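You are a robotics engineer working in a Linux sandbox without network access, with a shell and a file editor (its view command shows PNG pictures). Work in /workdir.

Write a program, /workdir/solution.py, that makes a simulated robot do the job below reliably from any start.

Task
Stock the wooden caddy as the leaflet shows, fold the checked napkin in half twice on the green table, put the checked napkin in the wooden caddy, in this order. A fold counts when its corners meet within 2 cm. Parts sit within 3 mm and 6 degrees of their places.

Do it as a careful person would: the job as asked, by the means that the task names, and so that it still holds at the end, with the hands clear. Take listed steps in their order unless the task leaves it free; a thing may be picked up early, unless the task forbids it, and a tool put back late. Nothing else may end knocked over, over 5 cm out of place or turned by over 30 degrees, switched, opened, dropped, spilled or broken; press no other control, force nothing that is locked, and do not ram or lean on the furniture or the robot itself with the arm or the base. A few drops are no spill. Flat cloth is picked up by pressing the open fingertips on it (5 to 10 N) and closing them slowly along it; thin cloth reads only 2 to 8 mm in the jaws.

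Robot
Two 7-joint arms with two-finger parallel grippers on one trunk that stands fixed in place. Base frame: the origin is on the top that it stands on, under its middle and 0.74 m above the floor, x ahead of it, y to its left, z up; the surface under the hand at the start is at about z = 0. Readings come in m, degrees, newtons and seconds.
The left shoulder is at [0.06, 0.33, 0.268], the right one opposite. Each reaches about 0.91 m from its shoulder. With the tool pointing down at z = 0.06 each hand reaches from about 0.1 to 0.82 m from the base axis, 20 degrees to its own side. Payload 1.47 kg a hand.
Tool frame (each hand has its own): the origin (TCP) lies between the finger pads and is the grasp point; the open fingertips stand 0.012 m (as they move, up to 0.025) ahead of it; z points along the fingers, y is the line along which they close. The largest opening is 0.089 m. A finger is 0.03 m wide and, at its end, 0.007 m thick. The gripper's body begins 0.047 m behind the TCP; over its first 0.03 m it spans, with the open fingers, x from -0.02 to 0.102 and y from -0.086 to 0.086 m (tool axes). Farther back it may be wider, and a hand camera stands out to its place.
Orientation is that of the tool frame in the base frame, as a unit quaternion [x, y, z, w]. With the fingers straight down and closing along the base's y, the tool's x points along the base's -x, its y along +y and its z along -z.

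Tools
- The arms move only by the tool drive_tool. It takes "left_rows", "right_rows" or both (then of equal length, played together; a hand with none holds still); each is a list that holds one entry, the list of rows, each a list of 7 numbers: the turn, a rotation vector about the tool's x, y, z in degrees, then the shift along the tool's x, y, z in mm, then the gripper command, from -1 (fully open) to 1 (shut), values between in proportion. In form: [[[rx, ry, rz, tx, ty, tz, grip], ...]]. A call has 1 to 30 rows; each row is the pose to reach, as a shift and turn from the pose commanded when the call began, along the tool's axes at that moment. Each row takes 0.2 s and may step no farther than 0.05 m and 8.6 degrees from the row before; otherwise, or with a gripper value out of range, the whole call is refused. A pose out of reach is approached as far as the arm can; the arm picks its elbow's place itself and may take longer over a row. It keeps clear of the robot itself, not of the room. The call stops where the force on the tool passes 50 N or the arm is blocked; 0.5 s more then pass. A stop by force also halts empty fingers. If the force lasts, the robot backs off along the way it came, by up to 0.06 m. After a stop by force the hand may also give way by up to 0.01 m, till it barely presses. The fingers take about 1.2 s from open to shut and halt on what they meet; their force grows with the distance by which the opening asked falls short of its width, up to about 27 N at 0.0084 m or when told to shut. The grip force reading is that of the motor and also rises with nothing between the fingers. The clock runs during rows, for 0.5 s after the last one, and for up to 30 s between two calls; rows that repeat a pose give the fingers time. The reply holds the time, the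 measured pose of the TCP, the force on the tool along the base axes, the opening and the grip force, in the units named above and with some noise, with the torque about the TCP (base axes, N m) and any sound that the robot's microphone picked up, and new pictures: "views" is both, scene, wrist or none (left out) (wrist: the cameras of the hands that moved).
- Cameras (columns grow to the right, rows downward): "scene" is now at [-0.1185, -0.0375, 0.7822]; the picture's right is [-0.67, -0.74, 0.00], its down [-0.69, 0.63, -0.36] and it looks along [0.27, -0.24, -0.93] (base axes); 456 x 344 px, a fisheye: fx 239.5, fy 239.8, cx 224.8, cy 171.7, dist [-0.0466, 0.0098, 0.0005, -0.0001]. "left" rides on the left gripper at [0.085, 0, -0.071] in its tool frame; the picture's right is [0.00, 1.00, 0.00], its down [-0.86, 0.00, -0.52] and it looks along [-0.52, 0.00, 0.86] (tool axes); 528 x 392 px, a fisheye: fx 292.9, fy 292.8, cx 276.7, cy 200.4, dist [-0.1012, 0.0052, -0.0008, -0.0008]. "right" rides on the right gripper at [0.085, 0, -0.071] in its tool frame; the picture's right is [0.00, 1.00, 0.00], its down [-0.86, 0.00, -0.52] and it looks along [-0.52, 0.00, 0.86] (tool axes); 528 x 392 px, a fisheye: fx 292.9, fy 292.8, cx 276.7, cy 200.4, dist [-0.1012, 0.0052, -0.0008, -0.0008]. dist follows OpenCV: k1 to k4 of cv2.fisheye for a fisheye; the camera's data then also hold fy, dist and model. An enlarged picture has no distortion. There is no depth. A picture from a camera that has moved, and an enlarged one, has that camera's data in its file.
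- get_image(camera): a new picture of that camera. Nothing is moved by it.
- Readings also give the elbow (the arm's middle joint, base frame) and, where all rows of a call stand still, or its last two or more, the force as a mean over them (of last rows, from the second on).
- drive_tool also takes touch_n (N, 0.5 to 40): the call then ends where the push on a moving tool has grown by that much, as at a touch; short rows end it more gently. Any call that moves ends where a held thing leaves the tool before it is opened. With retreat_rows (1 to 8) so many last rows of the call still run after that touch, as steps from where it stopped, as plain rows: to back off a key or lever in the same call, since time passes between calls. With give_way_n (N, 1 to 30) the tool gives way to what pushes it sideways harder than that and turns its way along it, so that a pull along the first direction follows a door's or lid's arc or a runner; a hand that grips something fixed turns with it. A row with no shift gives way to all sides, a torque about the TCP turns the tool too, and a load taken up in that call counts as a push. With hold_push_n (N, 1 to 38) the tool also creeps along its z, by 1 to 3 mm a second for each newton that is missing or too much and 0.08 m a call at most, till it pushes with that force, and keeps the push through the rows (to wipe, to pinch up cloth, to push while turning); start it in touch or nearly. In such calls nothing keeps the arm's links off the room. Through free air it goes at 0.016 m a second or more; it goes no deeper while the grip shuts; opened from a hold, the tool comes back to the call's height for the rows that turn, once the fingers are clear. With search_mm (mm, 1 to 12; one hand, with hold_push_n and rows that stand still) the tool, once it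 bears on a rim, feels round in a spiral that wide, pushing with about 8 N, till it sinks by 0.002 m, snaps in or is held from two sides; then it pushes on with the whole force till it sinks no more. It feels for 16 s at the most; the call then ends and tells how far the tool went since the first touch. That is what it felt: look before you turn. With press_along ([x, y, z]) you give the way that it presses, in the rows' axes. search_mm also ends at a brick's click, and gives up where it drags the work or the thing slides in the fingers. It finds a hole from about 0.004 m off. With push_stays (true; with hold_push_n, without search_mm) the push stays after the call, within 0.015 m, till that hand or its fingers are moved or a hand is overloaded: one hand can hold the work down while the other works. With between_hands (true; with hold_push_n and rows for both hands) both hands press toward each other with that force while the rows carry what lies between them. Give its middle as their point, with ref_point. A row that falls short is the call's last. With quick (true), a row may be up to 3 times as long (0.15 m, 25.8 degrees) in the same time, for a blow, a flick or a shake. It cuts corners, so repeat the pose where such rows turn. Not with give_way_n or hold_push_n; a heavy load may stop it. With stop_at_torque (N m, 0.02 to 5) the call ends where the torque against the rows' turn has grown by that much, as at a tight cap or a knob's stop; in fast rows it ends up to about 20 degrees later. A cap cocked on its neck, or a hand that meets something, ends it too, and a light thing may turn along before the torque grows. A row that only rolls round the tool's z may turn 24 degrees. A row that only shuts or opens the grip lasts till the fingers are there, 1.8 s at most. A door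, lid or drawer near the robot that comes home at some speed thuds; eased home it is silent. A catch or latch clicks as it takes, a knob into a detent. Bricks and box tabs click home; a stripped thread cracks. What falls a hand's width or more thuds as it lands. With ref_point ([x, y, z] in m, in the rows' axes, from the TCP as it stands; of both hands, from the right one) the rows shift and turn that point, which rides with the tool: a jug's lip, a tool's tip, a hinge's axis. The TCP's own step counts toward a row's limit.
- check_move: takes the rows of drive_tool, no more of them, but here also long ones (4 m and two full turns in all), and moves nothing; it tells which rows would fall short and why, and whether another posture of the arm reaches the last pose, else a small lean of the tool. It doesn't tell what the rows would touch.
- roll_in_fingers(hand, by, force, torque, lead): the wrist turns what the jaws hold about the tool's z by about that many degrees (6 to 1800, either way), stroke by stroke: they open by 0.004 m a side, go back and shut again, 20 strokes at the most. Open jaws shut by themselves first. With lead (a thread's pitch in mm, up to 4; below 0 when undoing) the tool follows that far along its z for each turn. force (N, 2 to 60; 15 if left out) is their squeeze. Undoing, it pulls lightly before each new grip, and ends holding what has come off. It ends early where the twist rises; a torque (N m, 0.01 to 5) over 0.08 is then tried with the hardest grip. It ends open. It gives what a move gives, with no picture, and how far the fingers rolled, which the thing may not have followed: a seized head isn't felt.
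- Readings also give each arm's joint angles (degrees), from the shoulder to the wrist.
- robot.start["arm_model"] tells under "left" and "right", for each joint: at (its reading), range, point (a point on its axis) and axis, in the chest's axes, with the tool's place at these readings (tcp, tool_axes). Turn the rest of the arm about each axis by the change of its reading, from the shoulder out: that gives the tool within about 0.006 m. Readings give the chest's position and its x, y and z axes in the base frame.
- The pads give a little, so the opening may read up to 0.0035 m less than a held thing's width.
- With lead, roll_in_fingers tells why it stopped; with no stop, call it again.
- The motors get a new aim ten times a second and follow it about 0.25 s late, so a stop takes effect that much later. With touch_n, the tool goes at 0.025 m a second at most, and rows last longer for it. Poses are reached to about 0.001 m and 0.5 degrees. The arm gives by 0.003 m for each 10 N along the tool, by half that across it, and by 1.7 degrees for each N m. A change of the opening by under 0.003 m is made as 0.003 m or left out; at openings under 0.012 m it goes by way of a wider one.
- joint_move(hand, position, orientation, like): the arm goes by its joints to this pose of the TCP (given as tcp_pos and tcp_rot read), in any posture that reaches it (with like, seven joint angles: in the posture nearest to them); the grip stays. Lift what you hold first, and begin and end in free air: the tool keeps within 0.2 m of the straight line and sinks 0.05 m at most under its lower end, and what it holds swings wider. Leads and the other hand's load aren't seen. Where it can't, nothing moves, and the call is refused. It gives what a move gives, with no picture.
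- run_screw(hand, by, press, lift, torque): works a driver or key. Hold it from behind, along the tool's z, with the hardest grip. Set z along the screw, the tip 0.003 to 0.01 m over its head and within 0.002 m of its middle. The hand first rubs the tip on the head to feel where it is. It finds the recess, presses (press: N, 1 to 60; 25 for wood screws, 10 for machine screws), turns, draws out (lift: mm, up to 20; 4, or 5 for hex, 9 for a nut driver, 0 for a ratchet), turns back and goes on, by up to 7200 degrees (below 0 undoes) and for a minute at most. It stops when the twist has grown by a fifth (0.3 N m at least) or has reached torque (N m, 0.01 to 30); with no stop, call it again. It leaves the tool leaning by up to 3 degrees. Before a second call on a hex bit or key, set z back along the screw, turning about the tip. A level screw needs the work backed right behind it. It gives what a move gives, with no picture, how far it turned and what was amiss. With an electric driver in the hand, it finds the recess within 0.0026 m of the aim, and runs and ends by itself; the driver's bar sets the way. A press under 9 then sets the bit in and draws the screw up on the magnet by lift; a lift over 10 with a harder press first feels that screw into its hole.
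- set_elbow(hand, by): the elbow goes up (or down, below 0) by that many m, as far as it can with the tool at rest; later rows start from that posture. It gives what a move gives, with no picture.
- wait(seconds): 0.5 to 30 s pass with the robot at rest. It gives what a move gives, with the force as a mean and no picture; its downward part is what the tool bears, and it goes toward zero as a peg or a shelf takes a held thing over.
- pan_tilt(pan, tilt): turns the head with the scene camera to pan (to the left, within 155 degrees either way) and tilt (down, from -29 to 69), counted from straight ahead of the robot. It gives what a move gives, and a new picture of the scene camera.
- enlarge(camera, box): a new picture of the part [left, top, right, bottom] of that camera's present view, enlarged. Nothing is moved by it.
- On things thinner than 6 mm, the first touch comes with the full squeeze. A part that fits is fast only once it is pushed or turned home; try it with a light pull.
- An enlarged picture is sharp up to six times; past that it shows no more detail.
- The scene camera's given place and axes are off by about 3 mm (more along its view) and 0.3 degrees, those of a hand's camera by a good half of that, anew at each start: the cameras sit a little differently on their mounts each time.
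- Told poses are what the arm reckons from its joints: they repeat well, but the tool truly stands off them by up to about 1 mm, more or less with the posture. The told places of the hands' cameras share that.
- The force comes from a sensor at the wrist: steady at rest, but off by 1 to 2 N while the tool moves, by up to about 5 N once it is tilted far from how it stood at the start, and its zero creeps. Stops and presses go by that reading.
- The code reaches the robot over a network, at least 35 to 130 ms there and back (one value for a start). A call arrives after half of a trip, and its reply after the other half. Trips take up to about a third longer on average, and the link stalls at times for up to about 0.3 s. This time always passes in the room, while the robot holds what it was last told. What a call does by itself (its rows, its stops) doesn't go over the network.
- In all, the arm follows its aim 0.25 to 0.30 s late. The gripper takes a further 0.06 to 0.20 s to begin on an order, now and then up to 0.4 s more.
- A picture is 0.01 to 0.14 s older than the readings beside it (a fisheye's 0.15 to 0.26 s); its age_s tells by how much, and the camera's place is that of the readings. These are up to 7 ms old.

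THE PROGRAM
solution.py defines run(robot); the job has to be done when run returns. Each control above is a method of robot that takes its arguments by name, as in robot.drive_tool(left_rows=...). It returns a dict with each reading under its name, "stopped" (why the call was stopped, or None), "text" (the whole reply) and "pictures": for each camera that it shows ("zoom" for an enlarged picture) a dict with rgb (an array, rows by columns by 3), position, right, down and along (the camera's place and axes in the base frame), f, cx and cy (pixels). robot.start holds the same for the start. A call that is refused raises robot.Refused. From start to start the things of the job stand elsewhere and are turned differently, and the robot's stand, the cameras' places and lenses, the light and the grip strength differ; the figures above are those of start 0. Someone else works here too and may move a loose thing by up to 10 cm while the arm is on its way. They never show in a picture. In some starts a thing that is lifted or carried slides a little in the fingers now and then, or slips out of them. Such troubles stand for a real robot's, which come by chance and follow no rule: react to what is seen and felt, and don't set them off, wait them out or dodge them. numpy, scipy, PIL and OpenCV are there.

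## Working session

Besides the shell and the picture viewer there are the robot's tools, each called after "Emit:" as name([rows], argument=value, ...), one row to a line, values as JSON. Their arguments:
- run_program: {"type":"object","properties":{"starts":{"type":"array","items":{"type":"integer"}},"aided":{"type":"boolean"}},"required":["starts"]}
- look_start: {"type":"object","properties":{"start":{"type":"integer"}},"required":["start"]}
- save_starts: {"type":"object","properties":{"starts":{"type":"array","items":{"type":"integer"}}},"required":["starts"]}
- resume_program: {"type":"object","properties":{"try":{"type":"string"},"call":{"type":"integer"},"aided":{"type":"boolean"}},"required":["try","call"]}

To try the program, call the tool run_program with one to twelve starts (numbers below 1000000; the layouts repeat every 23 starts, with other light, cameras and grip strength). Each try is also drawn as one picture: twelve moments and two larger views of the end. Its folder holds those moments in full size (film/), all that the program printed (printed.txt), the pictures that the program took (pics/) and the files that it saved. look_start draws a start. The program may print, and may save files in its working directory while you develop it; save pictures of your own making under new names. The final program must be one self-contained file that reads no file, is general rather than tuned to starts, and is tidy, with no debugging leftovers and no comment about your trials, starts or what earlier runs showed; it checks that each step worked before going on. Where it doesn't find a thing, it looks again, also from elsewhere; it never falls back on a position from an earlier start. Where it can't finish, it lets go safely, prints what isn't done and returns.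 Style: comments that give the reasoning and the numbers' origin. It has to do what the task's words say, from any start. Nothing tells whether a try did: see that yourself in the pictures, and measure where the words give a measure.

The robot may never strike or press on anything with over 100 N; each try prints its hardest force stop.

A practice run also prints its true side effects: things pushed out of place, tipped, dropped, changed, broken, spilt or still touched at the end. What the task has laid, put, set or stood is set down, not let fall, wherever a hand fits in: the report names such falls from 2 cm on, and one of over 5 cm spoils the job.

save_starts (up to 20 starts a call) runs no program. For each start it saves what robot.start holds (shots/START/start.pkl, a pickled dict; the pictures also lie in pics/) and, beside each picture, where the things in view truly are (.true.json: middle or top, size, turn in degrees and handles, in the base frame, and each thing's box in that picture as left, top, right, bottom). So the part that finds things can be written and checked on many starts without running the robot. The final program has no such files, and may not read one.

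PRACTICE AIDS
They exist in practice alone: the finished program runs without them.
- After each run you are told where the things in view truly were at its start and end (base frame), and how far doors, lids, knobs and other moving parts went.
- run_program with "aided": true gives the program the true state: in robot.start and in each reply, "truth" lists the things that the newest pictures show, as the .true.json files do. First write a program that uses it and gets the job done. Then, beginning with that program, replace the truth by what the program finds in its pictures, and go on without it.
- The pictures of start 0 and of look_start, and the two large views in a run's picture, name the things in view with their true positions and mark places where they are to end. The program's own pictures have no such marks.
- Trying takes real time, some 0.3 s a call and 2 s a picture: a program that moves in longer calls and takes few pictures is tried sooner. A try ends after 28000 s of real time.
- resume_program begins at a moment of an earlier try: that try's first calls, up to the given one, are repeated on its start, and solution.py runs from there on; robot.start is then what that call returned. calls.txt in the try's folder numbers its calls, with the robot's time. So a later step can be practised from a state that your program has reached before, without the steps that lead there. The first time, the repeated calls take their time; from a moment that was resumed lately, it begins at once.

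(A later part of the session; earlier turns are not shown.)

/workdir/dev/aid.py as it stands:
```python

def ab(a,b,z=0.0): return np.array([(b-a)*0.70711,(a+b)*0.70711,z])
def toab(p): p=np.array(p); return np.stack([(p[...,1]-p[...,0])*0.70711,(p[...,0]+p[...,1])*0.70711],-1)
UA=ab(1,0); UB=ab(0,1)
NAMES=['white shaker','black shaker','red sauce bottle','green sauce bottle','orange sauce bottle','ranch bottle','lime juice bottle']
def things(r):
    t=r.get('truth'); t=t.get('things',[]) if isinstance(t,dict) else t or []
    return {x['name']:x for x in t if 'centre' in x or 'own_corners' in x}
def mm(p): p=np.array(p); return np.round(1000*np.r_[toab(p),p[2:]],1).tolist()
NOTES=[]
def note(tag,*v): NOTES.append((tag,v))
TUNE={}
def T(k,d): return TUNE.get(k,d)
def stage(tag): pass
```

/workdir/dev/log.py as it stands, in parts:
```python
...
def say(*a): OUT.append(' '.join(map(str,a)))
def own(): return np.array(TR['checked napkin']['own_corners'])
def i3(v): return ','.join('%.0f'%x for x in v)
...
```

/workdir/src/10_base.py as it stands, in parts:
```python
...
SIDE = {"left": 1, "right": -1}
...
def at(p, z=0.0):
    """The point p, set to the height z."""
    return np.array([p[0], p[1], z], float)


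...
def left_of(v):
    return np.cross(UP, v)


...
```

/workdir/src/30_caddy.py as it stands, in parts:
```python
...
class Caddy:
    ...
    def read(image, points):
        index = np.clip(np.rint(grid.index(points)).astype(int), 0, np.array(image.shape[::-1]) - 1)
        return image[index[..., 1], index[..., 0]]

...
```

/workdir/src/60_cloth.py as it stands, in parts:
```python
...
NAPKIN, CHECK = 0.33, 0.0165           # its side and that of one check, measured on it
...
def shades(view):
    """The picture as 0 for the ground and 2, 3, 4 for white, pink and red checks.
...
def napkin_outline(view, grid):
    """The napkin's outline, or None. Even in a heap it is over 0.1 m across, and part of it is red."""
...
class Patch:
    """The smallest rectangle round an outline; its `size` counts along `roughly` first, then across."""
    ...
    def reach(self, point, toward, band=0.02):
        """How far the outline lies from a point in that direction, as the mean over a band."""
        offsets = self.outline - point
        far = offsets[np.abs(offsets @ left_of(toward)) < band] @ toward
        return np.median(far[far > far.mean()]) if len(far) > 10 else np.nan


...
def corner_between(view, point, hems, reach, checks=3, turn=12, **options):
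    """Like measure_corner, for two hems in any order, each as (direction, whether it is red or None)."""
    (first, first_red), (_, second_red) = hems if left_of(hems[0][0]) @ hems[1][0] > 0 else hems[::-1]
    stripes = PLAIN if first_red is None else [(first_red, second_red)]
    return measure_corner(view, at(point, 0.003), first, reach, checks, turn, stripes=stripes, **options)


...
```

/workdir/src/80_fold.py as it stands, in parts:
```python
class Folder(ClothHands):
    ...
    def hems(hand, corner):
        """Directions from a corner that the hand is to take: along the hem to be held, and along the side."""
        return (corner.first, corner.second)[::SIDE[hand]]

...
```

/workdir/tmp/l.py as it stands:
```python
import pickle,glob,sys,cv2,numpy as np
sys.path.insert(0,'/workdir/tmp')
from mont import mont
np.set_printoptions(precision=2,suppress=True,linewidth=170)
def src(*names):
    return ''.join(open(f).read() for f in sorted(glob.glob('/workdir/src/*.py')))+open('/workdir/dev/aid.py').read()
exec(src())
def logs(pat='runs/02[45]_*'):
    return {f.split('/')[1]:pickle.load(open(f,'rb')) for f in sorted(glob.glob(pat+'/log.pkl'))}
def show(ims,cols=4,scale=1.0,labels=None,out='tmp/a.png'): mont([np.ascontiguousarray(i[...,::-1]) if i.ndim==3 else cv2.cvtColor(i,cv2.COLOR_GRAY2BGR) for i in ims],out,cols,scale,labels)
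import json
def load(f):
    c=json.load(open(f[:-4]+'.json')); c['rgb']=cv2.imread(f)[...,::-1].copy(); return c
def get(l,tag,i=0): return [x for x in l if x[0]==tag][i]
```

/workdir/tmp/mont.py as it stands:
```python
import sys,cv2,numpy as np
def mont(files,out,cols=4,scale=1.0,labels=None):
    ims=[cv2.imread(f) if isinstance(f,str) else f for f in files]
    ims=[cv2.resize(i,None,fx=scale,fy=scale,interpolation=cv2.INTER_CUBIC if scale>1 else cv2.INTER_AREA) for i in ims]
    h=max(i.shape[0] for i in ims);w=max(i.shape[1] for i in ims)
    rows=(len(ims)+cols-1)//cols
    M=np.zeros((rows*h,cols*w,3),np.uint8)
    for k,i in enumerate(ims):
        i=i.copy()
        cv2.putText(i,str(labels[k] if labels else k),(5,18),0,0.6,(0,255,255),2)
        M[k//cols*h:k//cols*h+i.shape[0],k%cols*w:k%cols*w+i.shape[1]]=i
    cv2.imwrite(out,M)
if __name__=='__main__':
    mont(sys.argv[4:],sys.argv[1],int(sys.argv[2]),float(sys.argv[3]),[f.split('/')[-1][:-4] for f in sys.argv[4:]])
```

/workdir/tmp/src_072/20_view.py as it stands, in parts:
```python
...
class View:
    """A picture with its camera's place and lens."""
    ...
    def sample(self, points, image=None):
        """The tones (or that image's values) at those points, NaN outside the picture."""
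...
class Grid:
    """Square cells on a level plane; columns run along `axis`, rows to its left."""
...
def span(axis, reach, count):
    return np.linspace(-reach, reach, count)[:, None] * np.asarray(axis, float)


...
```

View /workdir/tmp/a.png

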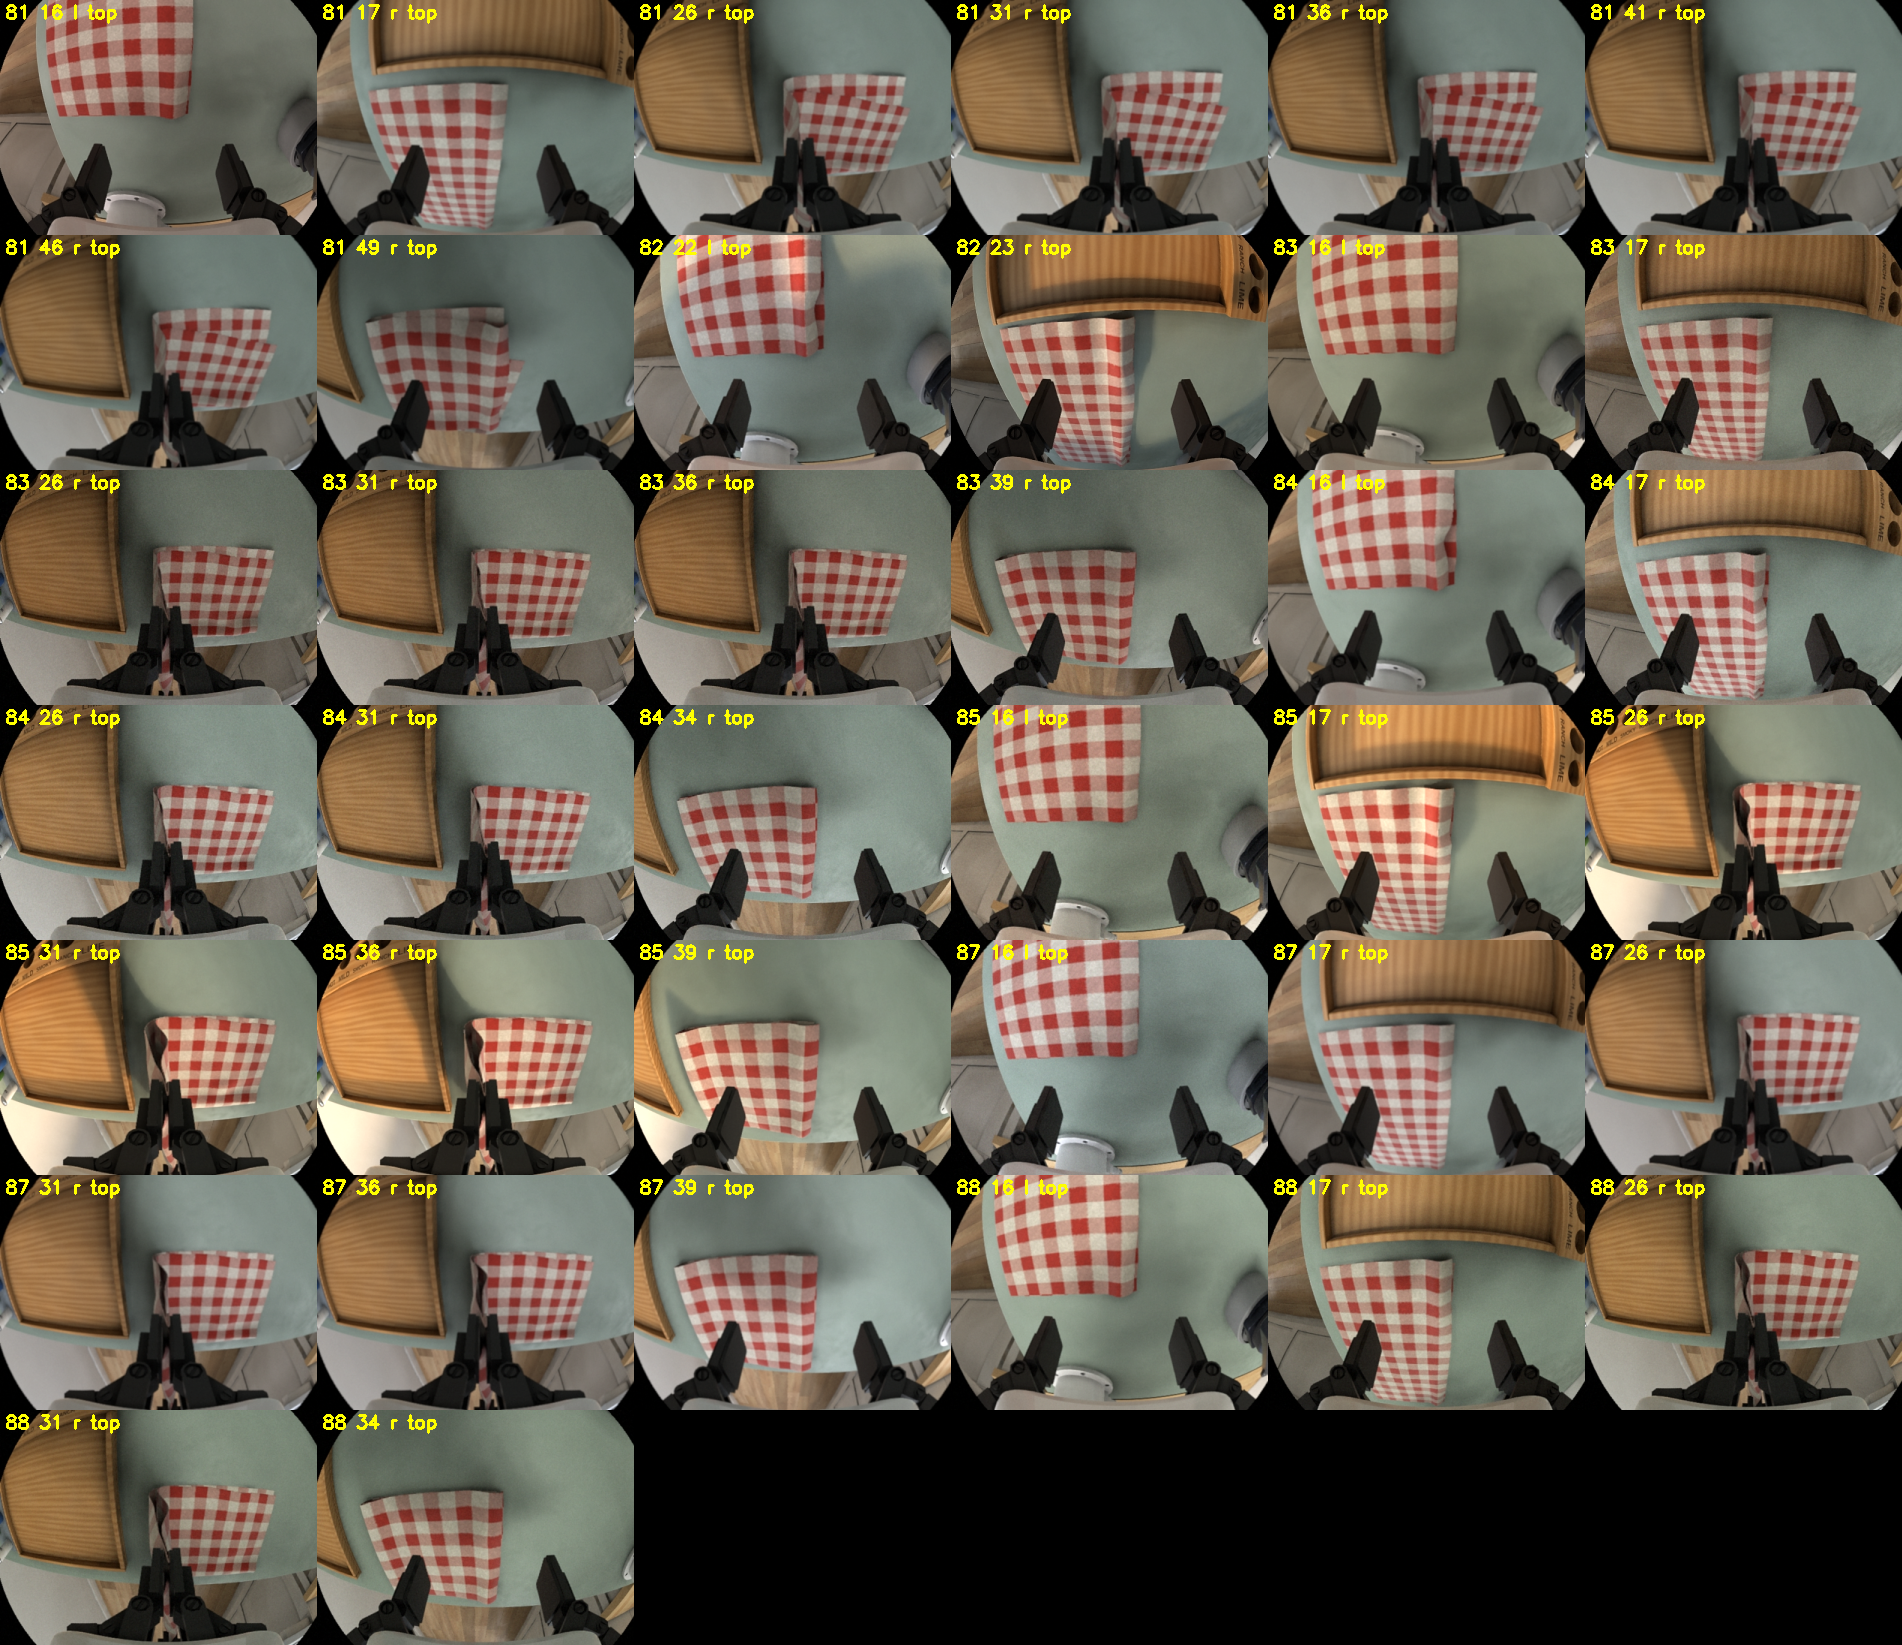

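```bash
cd /workdir && cat > tmp/q.py <<'EOF'
exec(open('tmp/l.py').read())
rows=[]
for d in sorted(glob.glob('runs/0[5-9]*')):
    try: LOG,N=pickle.load(open(d+'/log.pkl','rb'))
    except Exception: continue
    W={}
    first=True
    for t,v,k in N:
        if t=='pinch': W[v[0]]=v[1]*1000
        if t=='pinched2': first=True; P=v
        if t=='hung' and first and 'right' in W and isinstance(v,np.ndarray):
            first=False
            rows.append((W['right'],W.get('left',0),d[5:],np.round(mm(v[3]-v[0])),np.round(mm(v[2]-v[1]))))
for r in sorted(rows,key=lambda r:r[0]): print('%.1f %.1f'%r[:2],*r[2:])
EOF
python3 tmp/q.py
```

```text
1.7 3.6 066_start64 [ -43. -128.   69.] [ 23. -74.  17.]
2.0 4.1 059_start57 [ -52. -139.   92.] [  1. -17.   4.]
2.4 3.7 066_start56 [ -51. -129.   75.] [ 18. -88.  17.]
2.7 3.7 059_start56 [ 1. 16.  2.] [-15. -25.  14.]
2.7 4.1 066_start55 [ 0. -1. -6.] [-17. -30.  15.]
2.8 4.3 066_start65 [-1.  7. 31.] [-6.  2. -1.]
2.9 3.6 072_start79 [ 0. -6.  2.] [-18.   2.   1.]
3.2 3.5 058_start49 [1. 6. 3.] [-6. 12.  1.]
3.2 3.6 081_start81 [ 1. -6. -5.] [-19. -36.  19.]
3.5 3.5 059_start60 [1. 1. 5.] [-12.   6.   0.]
3.5 3.8 059_start63 [1. 7. 2.] [-8.  8.  0.]
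3.5 3.5 068_start69 [0. 4. 7.] [ -3. -88.  55.]
3.6 3.9 066_start62 [0. 1. 4.] [-11.   8.   1.]
3.7 4.1 059_start59 [-1.  2.  5.] [-4. 14.  2.]
3.9 3.7 081_start84 [1. 2. 2.] [-10.   7.   0.]
4.0 4.0 066_start58 [0. 0. 5.] [-12.   6.   0.]
4.0 3.6 066_start61 [1. 6. 3.] [-7.  4.  1.]
4.0 3.6 068_start61 [0. 1. 5.] [-11.  -4.   3.]
4.0 3.5 068_start66 [0. 4. 5.] [-10.  -1.   3.]
4.0 4.0 072_start76 [0. 0. 2.] [-16.   4.   0.]
4.0 3.6 072_start78 [-0.  3.  5.] [-6. -4.  2.]
4.0 4.0 072_start80 [ 1. -1.  2.] [-3. -7.  4.]
4.0 4.4 081_start85 [ 1. -2.  2.] [-12.  -1.   1.]
4.0 3.5 081_start88 [ 1. -1.  1.] [-14.  -1.   1.]
4.1 10.7 066_start57 [  1. -19.   4.] [-25.  -9.   0.]
4.1 4.4 068_start55 [ 1. -6. -8.] [-14.  -1.   0.]
4.3 4.9 068_start57 [0. 3. 8.] [ -7. -10.   4.]
4.3 3.6 072_start71 [0. 1. 2.] [-16.   2.   0.]
4.3 3.6 072_start75 [1. 0. 2.] [-8.  6.  0.]
4.3 4.1 081_start87 [ 1. -2.  2.] [-6. -7.  2.]
4.4 3.7 072_start72 [0. 0. 3.] [-12.  -6.   3.]
4.5 4.5 072_start77 [ 1. -1.  1.] [-6.  1. -1.]
4.6 3.8 072_start73 [ 1. -2.  1.] [-4. -8.  3.]
4.8 4.1 072_start74 [ 1. -2.  2.] [-11.  -8.   3.]
5.2 4.4 081_start83 [ 1. -1.  2.] [-6. -4.  2.]
5.4 3.7 068_start56 [1. 4. 4.] [-4. -8.  6.]
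5.7 4.0 068_start64 [1. 5. 1.] [-8.  1.  4.]
7.7 3.6 068_start68 [1. 2. 6.] [-10.  -1.   3.]
```

```bash
cd /workdir && cat > tmp/q.py <<'EOF'
exec(open('tmp/l.py').read())
# window fits on logged pictures: how the misfit grows when the expected place is wrong
for d in sorted(glob.glob('runs/072*')+glob.glob('runs/081*')):
    LOG,N=pickle.load(open(d+'/log.pkl','rb')); out=[d[5:]]
    free={v[0]:v for t,v,k in N if t=='free'}
    state=None
    for t,v,k in N:
        if t in('fold1','fold2','hung'): state=t
        if t=='top' and state in('fold1','fold2'):
            i=k-1
            while LOG[i][0]!=v[0]: i-=1
            view=View(LOG[i][1]); below=v[1]+v[3]; hand=v[0]
            st=free['left'][3]; # (first,second)
            # left free corner: hems (-side,1-red_hem),(out,red_side)
            red_hem=1-st[0]; red_side={'left':st[1],'right':free['right'][3][0]}
            if state=='fold1': hems=[(-SIDE[hand]*UA,red_hem),(UB,red_side[hand])]; rip=UB
            else: hems=[(-UA,red_hem),(UB,red_side['left'])]; rip=-UA
            r=[]
            for off in (0*UA,-0.02*hems[1][0],0.02*hems[1][0],-0.02*hems[0][0],0.02*hems[0][0]):
                c=corner_between(view,below+off-0.004*rip,hems,0.009,4,8,rim=0); r.append('%.2f'%c.misfit)
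                if len(r)==1: r.append(str(np.round(mm(c.point-below)[:2])))
            out.append(f'\n  {state[-1]}{hand[0]} '+' '.join(r))
    print(*out)
EOF
python3 tmp/q.py
```

```text
072_start71 
  1l 0.57 [ 2. -8.] 0.73 0.30 0.80 0.46 
  1r 0.70 [ 1. -2.] 1.12 0.31 1.05 0.87 
  2r 0.43 [-2.  4.] 1.11 0.44 1.65 0.46
072_start72 
  1l 0.66 [ 3. -6.] 0.89 0.35 0.78 0.54 
  1r 0.83 [ 3. -3.] 1.10 0.28 1.31 0.87 
  2r 0.49 [ 0. -7.] 0.50 0.44 1.40 0.33
072_start73 
  1l 0.56 [ 2. -6.] 0.95 0.35 0.74 0.46 
  1r 0.80 [ 2. -3.] 1.08 0.36 1.30 0.85 
  2r 0.73 [ 0. -7.] 0.73 0.51 1.48 0.50
072_start74 
  1l 0.41 [ 1. -5.] 0.86 0.30 0.76 0.43 
  1r 0.74 [ 1. -4.] 1.09 0.33 1.08 0.86 
  2r 0.36 [-3. -9.] 0.37 0.40 1.87 0.37
072_start75 
  1l 0.46 [ 2. -6.] 0.77 0.33 0.71 0.39 
  1r 0.50 [-0. -6.] 0.73 0.34 0.96 0.52 
  2r 0.48 [-2.  0.] 0.82 0.49 1.82 0.51
072_start76 
  1l 0.48 [ 3. -6.] 0.90 0.35 0.62 0.39 
  1r 1.06 [  8. -11.] 1.06 0.35 1.75 1.06 
  2r 0.54 [4. 6.] 1.27 0.54 0.99 0.36
072_start77 
  1l 0.51 [ 3. -6.] 0.87 0.35 0.69 0.42 
  1r 0.66 [ 1. -7.] 0.82 0.39 1.12 0.66 
  2r 0.47 [0. 2.] 0.88 0.47 1.33 0.46
072_start78 
  1l 0.41 [-1. -5.] 0.83 0.32 0.89 0.48 
  1r 0.46 [-4. -8.] 0.65 0.33 0.73 0.49 
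  2l 1.13 [-8.  0.] 1.62 0.75 2.91 0.85
072_start79 
  1l 0.50 [ 4. -8.] 0.73 0.33 0.63 0.44 
  1r 0.63 [ 3. -5.] 0.86 0.33 1.12 0.69 
  2l 1.34 [-8. -5.] 1.28 0.79 3.08 0.41
072_start80 
  1l 0.53 [ 1. -4.] 1.01 0.32 0.77 0.45 
  1r 0.58 [-1. -3.] 1.07 0.35 0.92 0.56 
  2r 0.42 [-4. -8.] 0.42 0.39 2.14 0.42
081_start81 
  1l 0.51 [ 3. -6.] 0.82 0.36 0.75 0.41 
  1r 0.37 [-1. -9.] 0.51 0.33 0.72 0.39 
  2r 0.85 [13.  3.] 1.27 0.56 0.85 0.34
081_start82 
  1l 0.65 [ 2. -8.] 0.82 0.33 0.78 0.43 
  1r 0.65 [-0. -3.] 1.01 0.17 0.97 0.78
081_start83 
  1l 0.54 [ 2. -7.] 0.78 0.31 0.77 0.41 
  1r 0.66 [-1. -7.] 0.86 0.39 0.95 0.59 
  2r 0.44 [ 4. -5.] 0.55 0.41 0.98 0.37
081_start84 
  1l 0.74 [ 2. -8.] 0.94 0.35 0.98 0.59 
  1r 0.72 [ 1. -6.] 0.86 0.32 1.10 0.86 
  2r 0.43 [ 2. -5.] 0.53 0.42 1.08 0.47
081_start85 
  1l 0.44 [-1. -5.] 0.92 0.30 0.86 0.38 
  1r 0.34 [-0. -7.] 0.48 0.10 0.72 0.40 
  2r 0.32 [ 3. -2.] 0.59 0.32 0.80 0.18
081_start86
081_start87 
  1l 0.45 [ 2. -6.] 0.84 0.35 0.81 0.38 
  1r 0.53 [ 2. -5.] 0.85 0.37 1.05 0.57 
  2r 0.44 [ 2. -4.] 0.57 0.42 1.08 0.44
081_start88 
  1l 0.59 [ 6. -6.] 0.95 0.35 0.71 0.50 
  1r 0.69 [ 1. -6.] 0.89 0.35 1.15 0.69 
  2r 0.48 [ 5. -4.] 0.65 0.48 0.92 0.37
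081_start89
081_start90
```

```bash
cd /workdir && cat > tmp/q.py <<'EOF'
exec(open('tmp/l.py').read())
R1=[];R2=[];ims=[];lab=[]
for d in sorted(glob.glob('runs/0[5-9]*')):
    try: LOG,N=pickle.load(open(d+'/log.pkl','rb'))
    except Exception: continue
    state=None
    for t,v,k in N:
        if t in('fold1','fold2'): state=t; C=v
        if t=='patch' and state and isinstance(v[0],dict):
            p=v[0]; i=k-1
            while LOG[i][0]=='scene': i-=1
            view=View(LOG[i][1]); o=napkin_outline(view,Grid(at(p['middle'],0.008),0.3,0.001)); P=Patch(o,-UA)
            # median extents
            ext=[P.reach(P.middle,u,b)+P.reach(P.middle,-u,b) for u,b in ((P.along,P.size[1]*0.35),(left_of(P.along),P.size[0]*0.35))]
            if state=='fold1': R1.append((d[5:],np.round(P.size*1000),np.round(np.array(ext)*1000),'%.2f'%P.filled,np.round(mm(C[3]-C[0])[:2]),np.round(mm(C[2]-C[1])[:2])))
            else: R2.append((d[5:],np.round(P.size*1000),np.round(np.array(ext)*1000),'%.2f'%P.filled,np.round(mm(C[2]-C[1])[:2]),np.round(mm(C[3]-C[1])[:2]),np.round(mm(C[0]-C[1])[:2])))
            state=None
for r in R1: print(*r)
for r in R2: print(*r)
EOF
python3 tmp/q.py
```

```text
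057_start51 [336. 165.] [322. 161.] 0.94 [ 3. 26.] [-1. 10.]
057_start52 [332. 167.] [326. 163.] 0.96 [-1. 11.] [1. 8.]
057_start53 [334. 167.] [324. 163.] 0.95 [-7. 17.] [1. 8.]
057_start54 [341. 170.] [330. 164.] 0.94 [ 2. 18.] [-0. 17.]
059_start55 [344. 166.] [321. 161.] 0.91 [ 3. 27.] [ 1. 13.]
059_start56 [345. 169.] [330. 165.] 0.93 [-7. 13.] [-1.  6.]
059_start57 [342. 168.] [326. 162.] 0.92 [-8. 13.] [-1.  5.]
059_start58 [345. 166.] [327. 160.] 0.90 [ 4. 22.] [-0. 13.]
059_start59 [332. 166.] [326. 161.] 0.96 [ 1. 17.] [0. 6.]
059_start60 [334. 166.] [329. 161.] 0.95 [ 1. 22.] [-3.  8.]
059_start61 [351. 168.] [327. 165.] 0.92 [ 3. 27.] [-2. 15.]
059_start62 [349. 167.] [327. 163.] 0.91 [-1. 22.] [-2. 12.]
059_start63 [336. 166.] [326. 160.] 0.93 [ 1. 21.] [1. 5.]
059_start64 [346. 165.] [323. 161.] 0.91 [ 4. 27.] [ 0. 14.]
066_start55 [340. 165.] [324. 160.] 0.92 [1. 8.] [-4.  1.]
066_start56 [342. 167.] [329. 162.] 0.93 [-1.  1.] [-1. -4.]
066_start57 [342. 154.] [325. 146.] 0.92 [ -1. -12.] [  5. -29.]
066_start58 [338. 166.] [325. 160.] 0.93 [-2.  1.] [-2. -1.]
066_start61 [339. 169.] [327. 161.] 0.92 [-2.  6.] [-2.  4.]
066_start62 [342. 168.] [328. 162.] 0.93 [1. 5.] [-1. -1.]
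066_start64 [343. 166.] [323. 159.] 0.90 [-23.  23.] [-1.  1.]
066_start65 [338. 166.] [321. 159.] 0.92 [-18.  20.] [-4.  6.]
068_start55 [340. 165.] [323. 160.] 0.93 [-2.  8.] [-4.  1.]
068_start56 [344. 166.] [330. 162.] 0.93 [-1.  1.] [-4. -1.]
068_start57 [346. 167.] [328. 162.] 0.92 [-1.  5.] [-4.  6.]
068_start61 [343. 167.] [328. 161.] 0.92 [-1.  3.] [-4.  1.]
068_start64 [338. 164.] [323. 158.] 0.92 [-3.  1.] [-4.  2.]
068_start66 [345. 167.] [326. 163.] 0.93 [-1.  6.] [-2.  6.]
068_start67 [331. 164.] [319. 158.] 0.93 [1. 5.] [-1. -4.]
068_start68 [339. 163.] [323. 158.] 0.92 [-1.  4.] [-4.  4.]
068_start69 [340. 165.] [325. 158.] 0.91 [3. 4.] [ 4. -8.]
068_start70 [340. 165.] [324. 158.] 0.91 [-0.  6.] [-2.  1.]
072_start71 [344. 164.] [326. 161.] 0.93 [-1.  4.] [-4.  5.]
072_start72 [339. 163.] [324. 159.] 0.93 [1. 6.] [-3.  4.]
072_start73 [342. 164.] [324. 159.] 0.92 [-1.  4.] [-4.  4.]
072_start74 [339. 163.] [325. 159.] 0.94 [-2.  2.] [-4.  2.]
072_start75 [342. 166.] [330. 161.] 0.93 [-2.  2.] [-5. -2.]
072_start76 [343. 163.] [323. 157.] 0.91 [1. 4.] [ 3. -6.]
072_start77 [334. 162.] [322. 158.] 0.94 [-1.  3.] [-4. -3.]
072_start78 [339. 166.] [325. 161.] 0.93 [-2.  5.] [-5. -4.]
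072_start79 [348. 166.] [329. 161.] 0.93 [0. 1.] [-3.  4.]
072_start80 [339. 164.] [324. 160.] 0.93 [-1.  4.] [-4. -1.]
081_start81 [340. 167.] [329. 161.] 0.93 [-1.  4.] [-3. -4.]
081_start83 [337. 163.] [324. 159.] 0.93 [-2.  1.] [-6. -1.]
081_start84 [342. 166.] [325. 160.] 0.92 [-2.  6.] [-3.  4.]
081_start85 [346. 167.] [337. 164.] 0.95 [-1. -1.] [-4.  1.]
081_start87 [340. 166.] [328. 160.] 0.93 [-1.  0.] [-3. -1.]
081_start88 [344. 165.] [327. 160.] 0.92 [-0.  4.] [-5.  4.]
054_start49 [189. 170.] [179. 157.] 0.85 [-26. -19.] [-20. -40.] [  2. -11.]
055_start49 [183. 168.] [175. 158.] 0.90 [-8.  9.] [-11. -35.] [  9. -23.]
057_start51 [173. 167.] [167. 161.] 0.92 [-23.   3.] [1. 9.] [ 3. -1.]
057_start52 [182. 164.] [171. 155.] 0.88 [-26. -12.] [ -9. -19.] [  4. -13.]
057_start53 [184. 166.] [179. 154.] 0.90 [-35. -16.] [-17. -18.] [  3. -17.]
057_start54 [191. 170.] [184. 156.] 0.87 [-11.  -6.] [15. -4.] [30. 23.]
058_start49 [171. 177.] [165. 169.] 0.92 [-4.  0.] [3. 8.] [1. 3.]
059_start56 [179. 181.] [164. 172.] 0.87 [-22. -35.] [-35.  -6.] [-41. -20.]
059_start59 [169. 175.] [166. 167.] 0.93 [-6. -3.] [-4.  6.] [-11.   4.]
059_start60 [167. 172.] [164. 166.] 0.94 [-5. -6.] [-7.  3.] [-19.   2.]
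059_start63 [169. 172.] [162. 168.] 0.93 [-6. -6.] [-3.  6.] [-4.  3.]
066_start55 [180. 184.] [165. 175.] 0.86 [-32. -56.] [-20. -49.] [-39. -50.]
066_start57 [179. 176.] [168. 165.] 0.88 [-6. -4.] [-1. -4.] [ 1. 20.]
066_start58 [171. 174.] [165. 163.] 0.89 [ -7. -13.] [10. -3.] [11. -2.]
066_start61 [172. 174.] [170. 163.] 0.92 [-5. -8.] [ 8. -0.] [11. -3.]
066_start62 [172. 174.] [169. 167.] 0.93 [-11. -12.] [ 6. -1.] [ 6. -2.]
066_start65 [170. 172.] [166. 164.] 0.92 [-3. -7.] [10. -0.] [11. -4.]
068_start55 [170. 172.] [161. 162.] 0.90 [ -6. -10.] [-6. -6.] [ 0. -1.]
068_start56 [170. 178.] [164. 169.] 0.92 [-13. -20.] [-5. -8.] [-5. -9.]
068_start57 [173. 179.] [165. 170.] 0.91 [-11. -19.] [ 1. -6.] [ 1. -6.]
068_start61 [169. 178.] [160. 165.] 0.88 [ -8. -17.] [ -7. -10.] [-7. -8.]
068_start64 [168. 174.] [161. 162.] 0.90 [-10. -11.] [ 2. -6.] [ 1. -8.]
068_start66 [170. 174.] [165. 167.] 0.91 [ -8. -11.] [ 4. -2.] [ 4. -6.]
068_start68 [167. 172.] [162. 161.] 0.90 [ -8. -11.] [ 0. -4.] [ 1. -5.]
072_start71 [170. 173.] [162. 168.] 0.92 [-4. -8.] [-0.  6.] [1. 6.]
072_start72 [168. 172.] [164. 163.] 0.92 [ -8. -13.] [ 1. -6.] [-2. -5.]
072_start73 [168. 176.] [159. 163.] 0.88 [ -8. -16.] [-1. -6.] [-1. -7.]
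072_start74 [169. 175.] [160. 167.] 0.91 [-10. -18.] [-2. -8.] [-1. -6.]
072_start75 [171. 176.] [163. 169.] 0.92 [ -4. -11.] [-1. -1.] [-1. -1.]
072_start76 [167. 171.] [160. 163.] 0.91 [ -6. -10.] [1. 4.] [1. 4.]
072_start77 [166. 171.] [163. 165.] 0.94 [ -4. -10.] [0. 0.] [-1. -1.]
072_start78 [168. 175.] [164. 167.] 0.92 [ -7. -13.] [-6. -9.] [ -4. -10.]
072_start79 [172. 183.] [164. 172.] 0.88 [-6. -8.] [-17. -17.] [-15. -12.]
072_start80 [169. 175.] [162. 164.] 0.90 [ -8. -13.] [-3. -8.] [-4. -9.]
081_start81 [183. 189.] [168. 177.] 0.84 [-32. -60.] [-26. -44.] [-42. -43.]
081_start83 [167. 172.] [158. 161.] 0.90 [-4. -8.] [ 1. -8.] [ 2. -6.]
081_start84 [169. 172.] [163. 164.] 0.91 [-5. -5.] [-4. -6.] [-1. -6.]
081_start85 [171. 179.] [169. 169.] 0.94 [-5. -6.] [ 1. -5.] [-1. -5.]
081_start87 [171. 175.] [163. 166.] 0.90 [-6. -8.] [-1. -8.] [-2. -6.]
081_start88 [168. 173.] [160. 162.] 0.90 [-5. -6.] [ 1. -6.] [ 1. -7.]
```

```bash
cd /workdir && cat > tmp/q.py <<'EOF'
exec(open('tmp/l.py').read())
def ledge(view, point, inward, red):
    depths=np.arange(-0.03,0.08,0.0005)
    shade=np.nanmean(view.sample(point+depths[:,None,None]*inward+span(left_of(inward),CHECK,21)[:-1],shades(view)),1)
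    edge=np.argmax(shade>1.5)
    own=((shade>3)==red)&(np.arange(len(shade))>edge+4)
    own=np.convolve(own,np.ones(9),'same')>4
    ends=np.flatnonzero(own[:-1]&~own[1:])
    return depths[edge], depths[ends[0]]-CHECK
for d in sorted(glob.glob('runs/0[5-9]*')):
    try: LOG,N=pickle.load(open(d+'/log.pkl','rb'))
    except Exception: continue
    state=None; out=[]
    for t,v,k in N:
        if t in('fold1','fold2'): state=t; C=v
        if t=='patch' and state and isinstance(v[0],dict):
            i=k-1
            while LOG[i][0]=='scene': i-=1
            view=View(LOG[i][1]); C=np.array(LOG[i][2]['checked napkin']['own_corners'])
            if state=='fold1':
                for top,low,u in ((3,0,-UA),(2,1,UA)):
                    e,t_=ledge(view,at(C[low],0.004)+0.025*u,UB,True)
                    out.append('true %3.0f got %3.0f (edge %3.0f) |'%(1000*(C[top]-C[low])@UB,1000*t_,1000*e))
            state=None
    if out: print(d[5:],*out)
EOF
python3 tmp/q.py; grep -o "stripes[^)]*)" /dev/null; python3 - <<'EOF'
import pickle
L,N=pickle.load(open('/workdir/runs/081_start83/log.pkl','rb'))
print([v[3] for t,v,k in N if t=='free'])
EOF
```

```text
057_start51 true  11 got  -3 (edge   4) | true   5 got  17 (edge   3) |
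057_start52 true   3 got  18 (edge   2) | true   7 got -11 (edge  -0) |
057_start53 true   5 got  17 (edge   4) | true   7 got  -7 (edge   3) |
057_start54 true   6 got  -5 (edge   6) | true  11 got  -6 (edge   4) |
059_start55 true  28 got  19 (edge   4) | true   7 got  11 (edge   3) |
059_start56 true  13 got  -2 (edge   1) | true   8 got  10 (edge   1) |
059_start57 true  12 got  18 (edge   2) | true   6 got  10 (edge   2) |
059_start58 true  11 got  -7 (edge   2) | true   0 got  12 (edge   1) |
059_start59 true   4 got  16 (edge   1) | true  22 got  -8 (edge   0) |
059_start60 true   6 got  12 (edge  -0) | true  -1 got  11 (edge  -0) |
059_start61 true  24 got  17 (edge   2) | true  11 got   8 (edge  -0) |
059_start62 true  19 got  18 (edge   5) | true  13 got  12 (edge   3) |
059_start63 true   6 got  19 (edge   5) | true   4 got  19 (edge   3) |
059_start64 true  25 got  13 (edge  -0) | true  -4 got  12 (edge   2) |
066_start55 true   8 got  -7 (edge   5) | true   1 got  12 (edge   4) |
066_start56 true   1 got  13 (edge   3) | true  -4 got  10 (edge   1) |
066_start57 true -12 got  -2 (edge -12) | true -29 got -16 (edge -20) |
066_start58 true   1 got  13 (edge   1) | true  -1 got   9 (edge   0) |
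066_start61 true   6 got -10 (edge   2) | true   4 got  10 (edge   3) |
066_start62 true   5 got  19 (edge   5) | true  -1 got  12 (edge   2) |
066_start64 true  23 got  11 (edge   0) | true   1 got   7 (edge   3) |
066_start65 true  21 got  -4 (edge   7) | true   6 got  14 (edge   4) |
068_start55 true   8 got  16 (edge   4) | true   1 got  13 (edge   6) |
068_start56 true   1 got  12 (edge   3) | true  -1 got  11 (edge   3) |
068_start57 true   5 got  15 (edge   2) | true   6 got  -9 (edge   2) |
068_start61 true   3 got  16 (edge   2) | true   1 got  10 (edge   3) |
068_start64 true   1 got  13 (edge   2) | true   2 got  11 (edge   5) |
068_start66 true   6 got  15 (edge   2) | true   6 got  -9 (edge   2) |
068_start67 true   5 got  18 (edge   6) | true  -4 got  14 (edge   3) |
068_start68 true   4 got  18 (edge   7) | true   4 got  17 (edge   6) |
068_start69 true   4 got  16 (edge   4) | true  -8 got   2 (edge  -2) |
068_start70 true   6 got  18 (edge   6) | true   1 got  13 (edge   6) |
072_start71 true   4 got  15 (edge   3) | true   5 got  -9 (edge   2) |
072_start72 true   6 got  14 (edge   2) | true   4 got -10 (edge   2) |
072_start73 true   4 got  13 (edge   2) | true   4 got  10 (edge   1) |
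072_start74 true   2 got  16 (edge   5) | true   2 got  15 (edge   5) |
072_start75 true   2 got  15 (edge   3) | true  -2 got  10 (edge   1) |
072_start76 true   4 got  16 (edge   4) | true  -6 got   7 (edge   2) |
072_start77 true   3 got  12 (edge   2) | true  -3 got   9 (edge   0) |
072_start78 true   5 got  15 (edge   4) | true  -4 got  13 (edge   3) |
072_start79 true   1 got  15 (edge   5) | true   4 got  13 (edge   3) |
072_start80 true   4 got  13 (edge   2) | true  -1 got  14 (edge   5) |
081_start81 true   4 got  15 (edge   3) | true  -4 got  14 (edge   3) |
081_start83 true   1 got  15 (edge   5) | true  -1 got  13 (edge   3) |
081_start84 true   6 got  -9 (edge   1) | true   4 got  13 (edge   3) |
081_start85 true  -1 got  12 (edge   3) | true   1 got  13 (edge   1) |
081_start87 true   0 got  15 (edge   5) | true  -1 got  14 (edge   4) |
081_start88 true   4 got  14 (edge   3) | true   4 got  14 (edge   5) |
[(1, 1), (0, 1)]
```

```bash
cd /workdir && sed -i 's/0.025\*u,UB,True)/0.025*u,UB,False)/' tmp/q.py && python3 tmp/q.py | cut -c1-100
```

```text
057_start51 true  11 got  12 (edge   4) | true   5 got   1 (edge   3) |
057_start52 true   3 got   3 (edge   2) | true   7 got   3 (edge  -0) |
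057_start53 true   5 got  36 (edge   4) | true   7 got   4 (edge   3) |
057_start54 true   6 got   9 (edge   6) | true  11 got   1 (edge   4) |
059_start55 true  28 got  38 (edge   4) | true   7 got  29 (edge   3) |
059_start56 true  13 got   2 (edge   1) | true   8 got  29 (edge   1) |
059_start57 true  12 got  37 (edge   2) | true   6 got  28 (edge   2) |
059_start58 true  11 got   3 (edge   2) | true   0 got  -5 (edge   1) |
059_start59 true   4 got   3 (edge   1) | true  22 got  -2 (edge   0) |
059_start60 true   6 got  -1 (edge  -0) | true  -1 got  -6 (edge  -0) |
059_start61 true  24 got  37 (edge   2) | true  11 got  27 (edge  -0) |
059_start62 true  19 got  37 (edge   5) | true  13 got  30 (edge   3) |
059_start63 true   6 got   6 (edge   5) | true   4 got   3 (edge   3) |
059_start64 true  25 got  33 (edge  -0) | true  -4 got  -5 (edge   2) |
066_start55 true   8 got   3 (edge   5) | true   1 got  -5 (edge   4) |
066_start56 true   1 got  -3 (edge   3) | true  -4 got  -7 (edge   1) |
066_start57 true -12 got -18 (edge -12) | true -29 got   3 (edge -20) |
066_start58 true   1 got  -3 (edge   1) | true  -1 got  -8 (edge   0) |
066_start61 true   6 got   2 (edge   2) | true   4 got  -7 (edge   3) |
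066_start62 true   5 got   3 (edge   5) | true  -1 got  -6 (edge   2) |
066_start64 true  23 got  -7 (edge   0) | true   1 got  25 (edge   3) |
066_start65 true  21 got   3 (edge   7) | true   6 got  -2 (edge   4) |
068_start55 true   8 got   1 (edge   4) | true   1 got  -4 (edge   6) |
068_start56 true   1 got  -4 (edge   3) | true  -1 got  -6 (edge   3) |
068_start57 true   5 got  -1 (edge   2) | true   6 got  -4 (edge   2) |
068_start61 true   3 got  -1 (edge   2) | true   1 got  -7 (edge   3) |
068_start64 true   1 got  -2 (edge   2) | true   2 got  -6 (edge   5) |
068_start66 true   6 got  -1 (edge   2) | true   6 got  -4 (edge   2) |
068_start67 true   5 got   3 (edge   6) | true  -4 got  -2 (edge   3) |
068_start68 true   4 got   2 (edge   7) | true   4 got   1 (edge   6) |
068_start69 true   4 got  -1 (edge   4) | true  -8 got  20 (edge  -2) |
068_start70 true   6 got   2 (edge   6) | true   1 got  -5 (edge   6) |
072_start71 true   4 got  -1 (edge   3) | true   5 got  -4 (edge   2) |
072_start72 true   6 got  -1 (edge   2) | true   4 got  -6 (edge   2) |
072_start73 true   4 got  -3 (edge   2) | true   4 got  -6 (edge   1) |
072_start74 true   2 got  -1 (edge   5) | true   2 got  -2 (edge   5) |
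072_start75 true   2 got  -1 (edge   3) | true  -2 got  -8 (edge   1) |
072_start76 true   4 got  -1 (edge   4) | true  -6 got  25 (edge   2) |
072_start77 true   3 got  -5 (edge   2) | true  -3 got  -8 (edge   0) |
072_start78 true   5 got  -1 (edge   4) | true  -4 got  -5 (edge   3) |
072_start79 true   1 got  -2 (edge   5) | true   4 got  -4 (edge   3) |
072_start80 true   4 got  -4 (edge   2) | true  -1 got  -4 (edge   5) |
081_start81 true   4 got  -1 (edge   3) | true  -4 got  -3 (edge   3) |
081_start83 true   1 got  -2 (edge   5) | true  -1 got  -5 (edge   3) |
081_start84 true   6 got  -1 (edge   1) | true   4 got  -4 (edge   3) |
081_start85 true  -1 got  -5 (edge   3) | true   1 got  -6 (edge   1) |
081_start87 true   0 got  -1 (edge   5) | true  -1 got  -3 (edge   4) |
081_start88 true   4 got  -1 (edge   3) | true   4 got  -3 (edge   5) |
```

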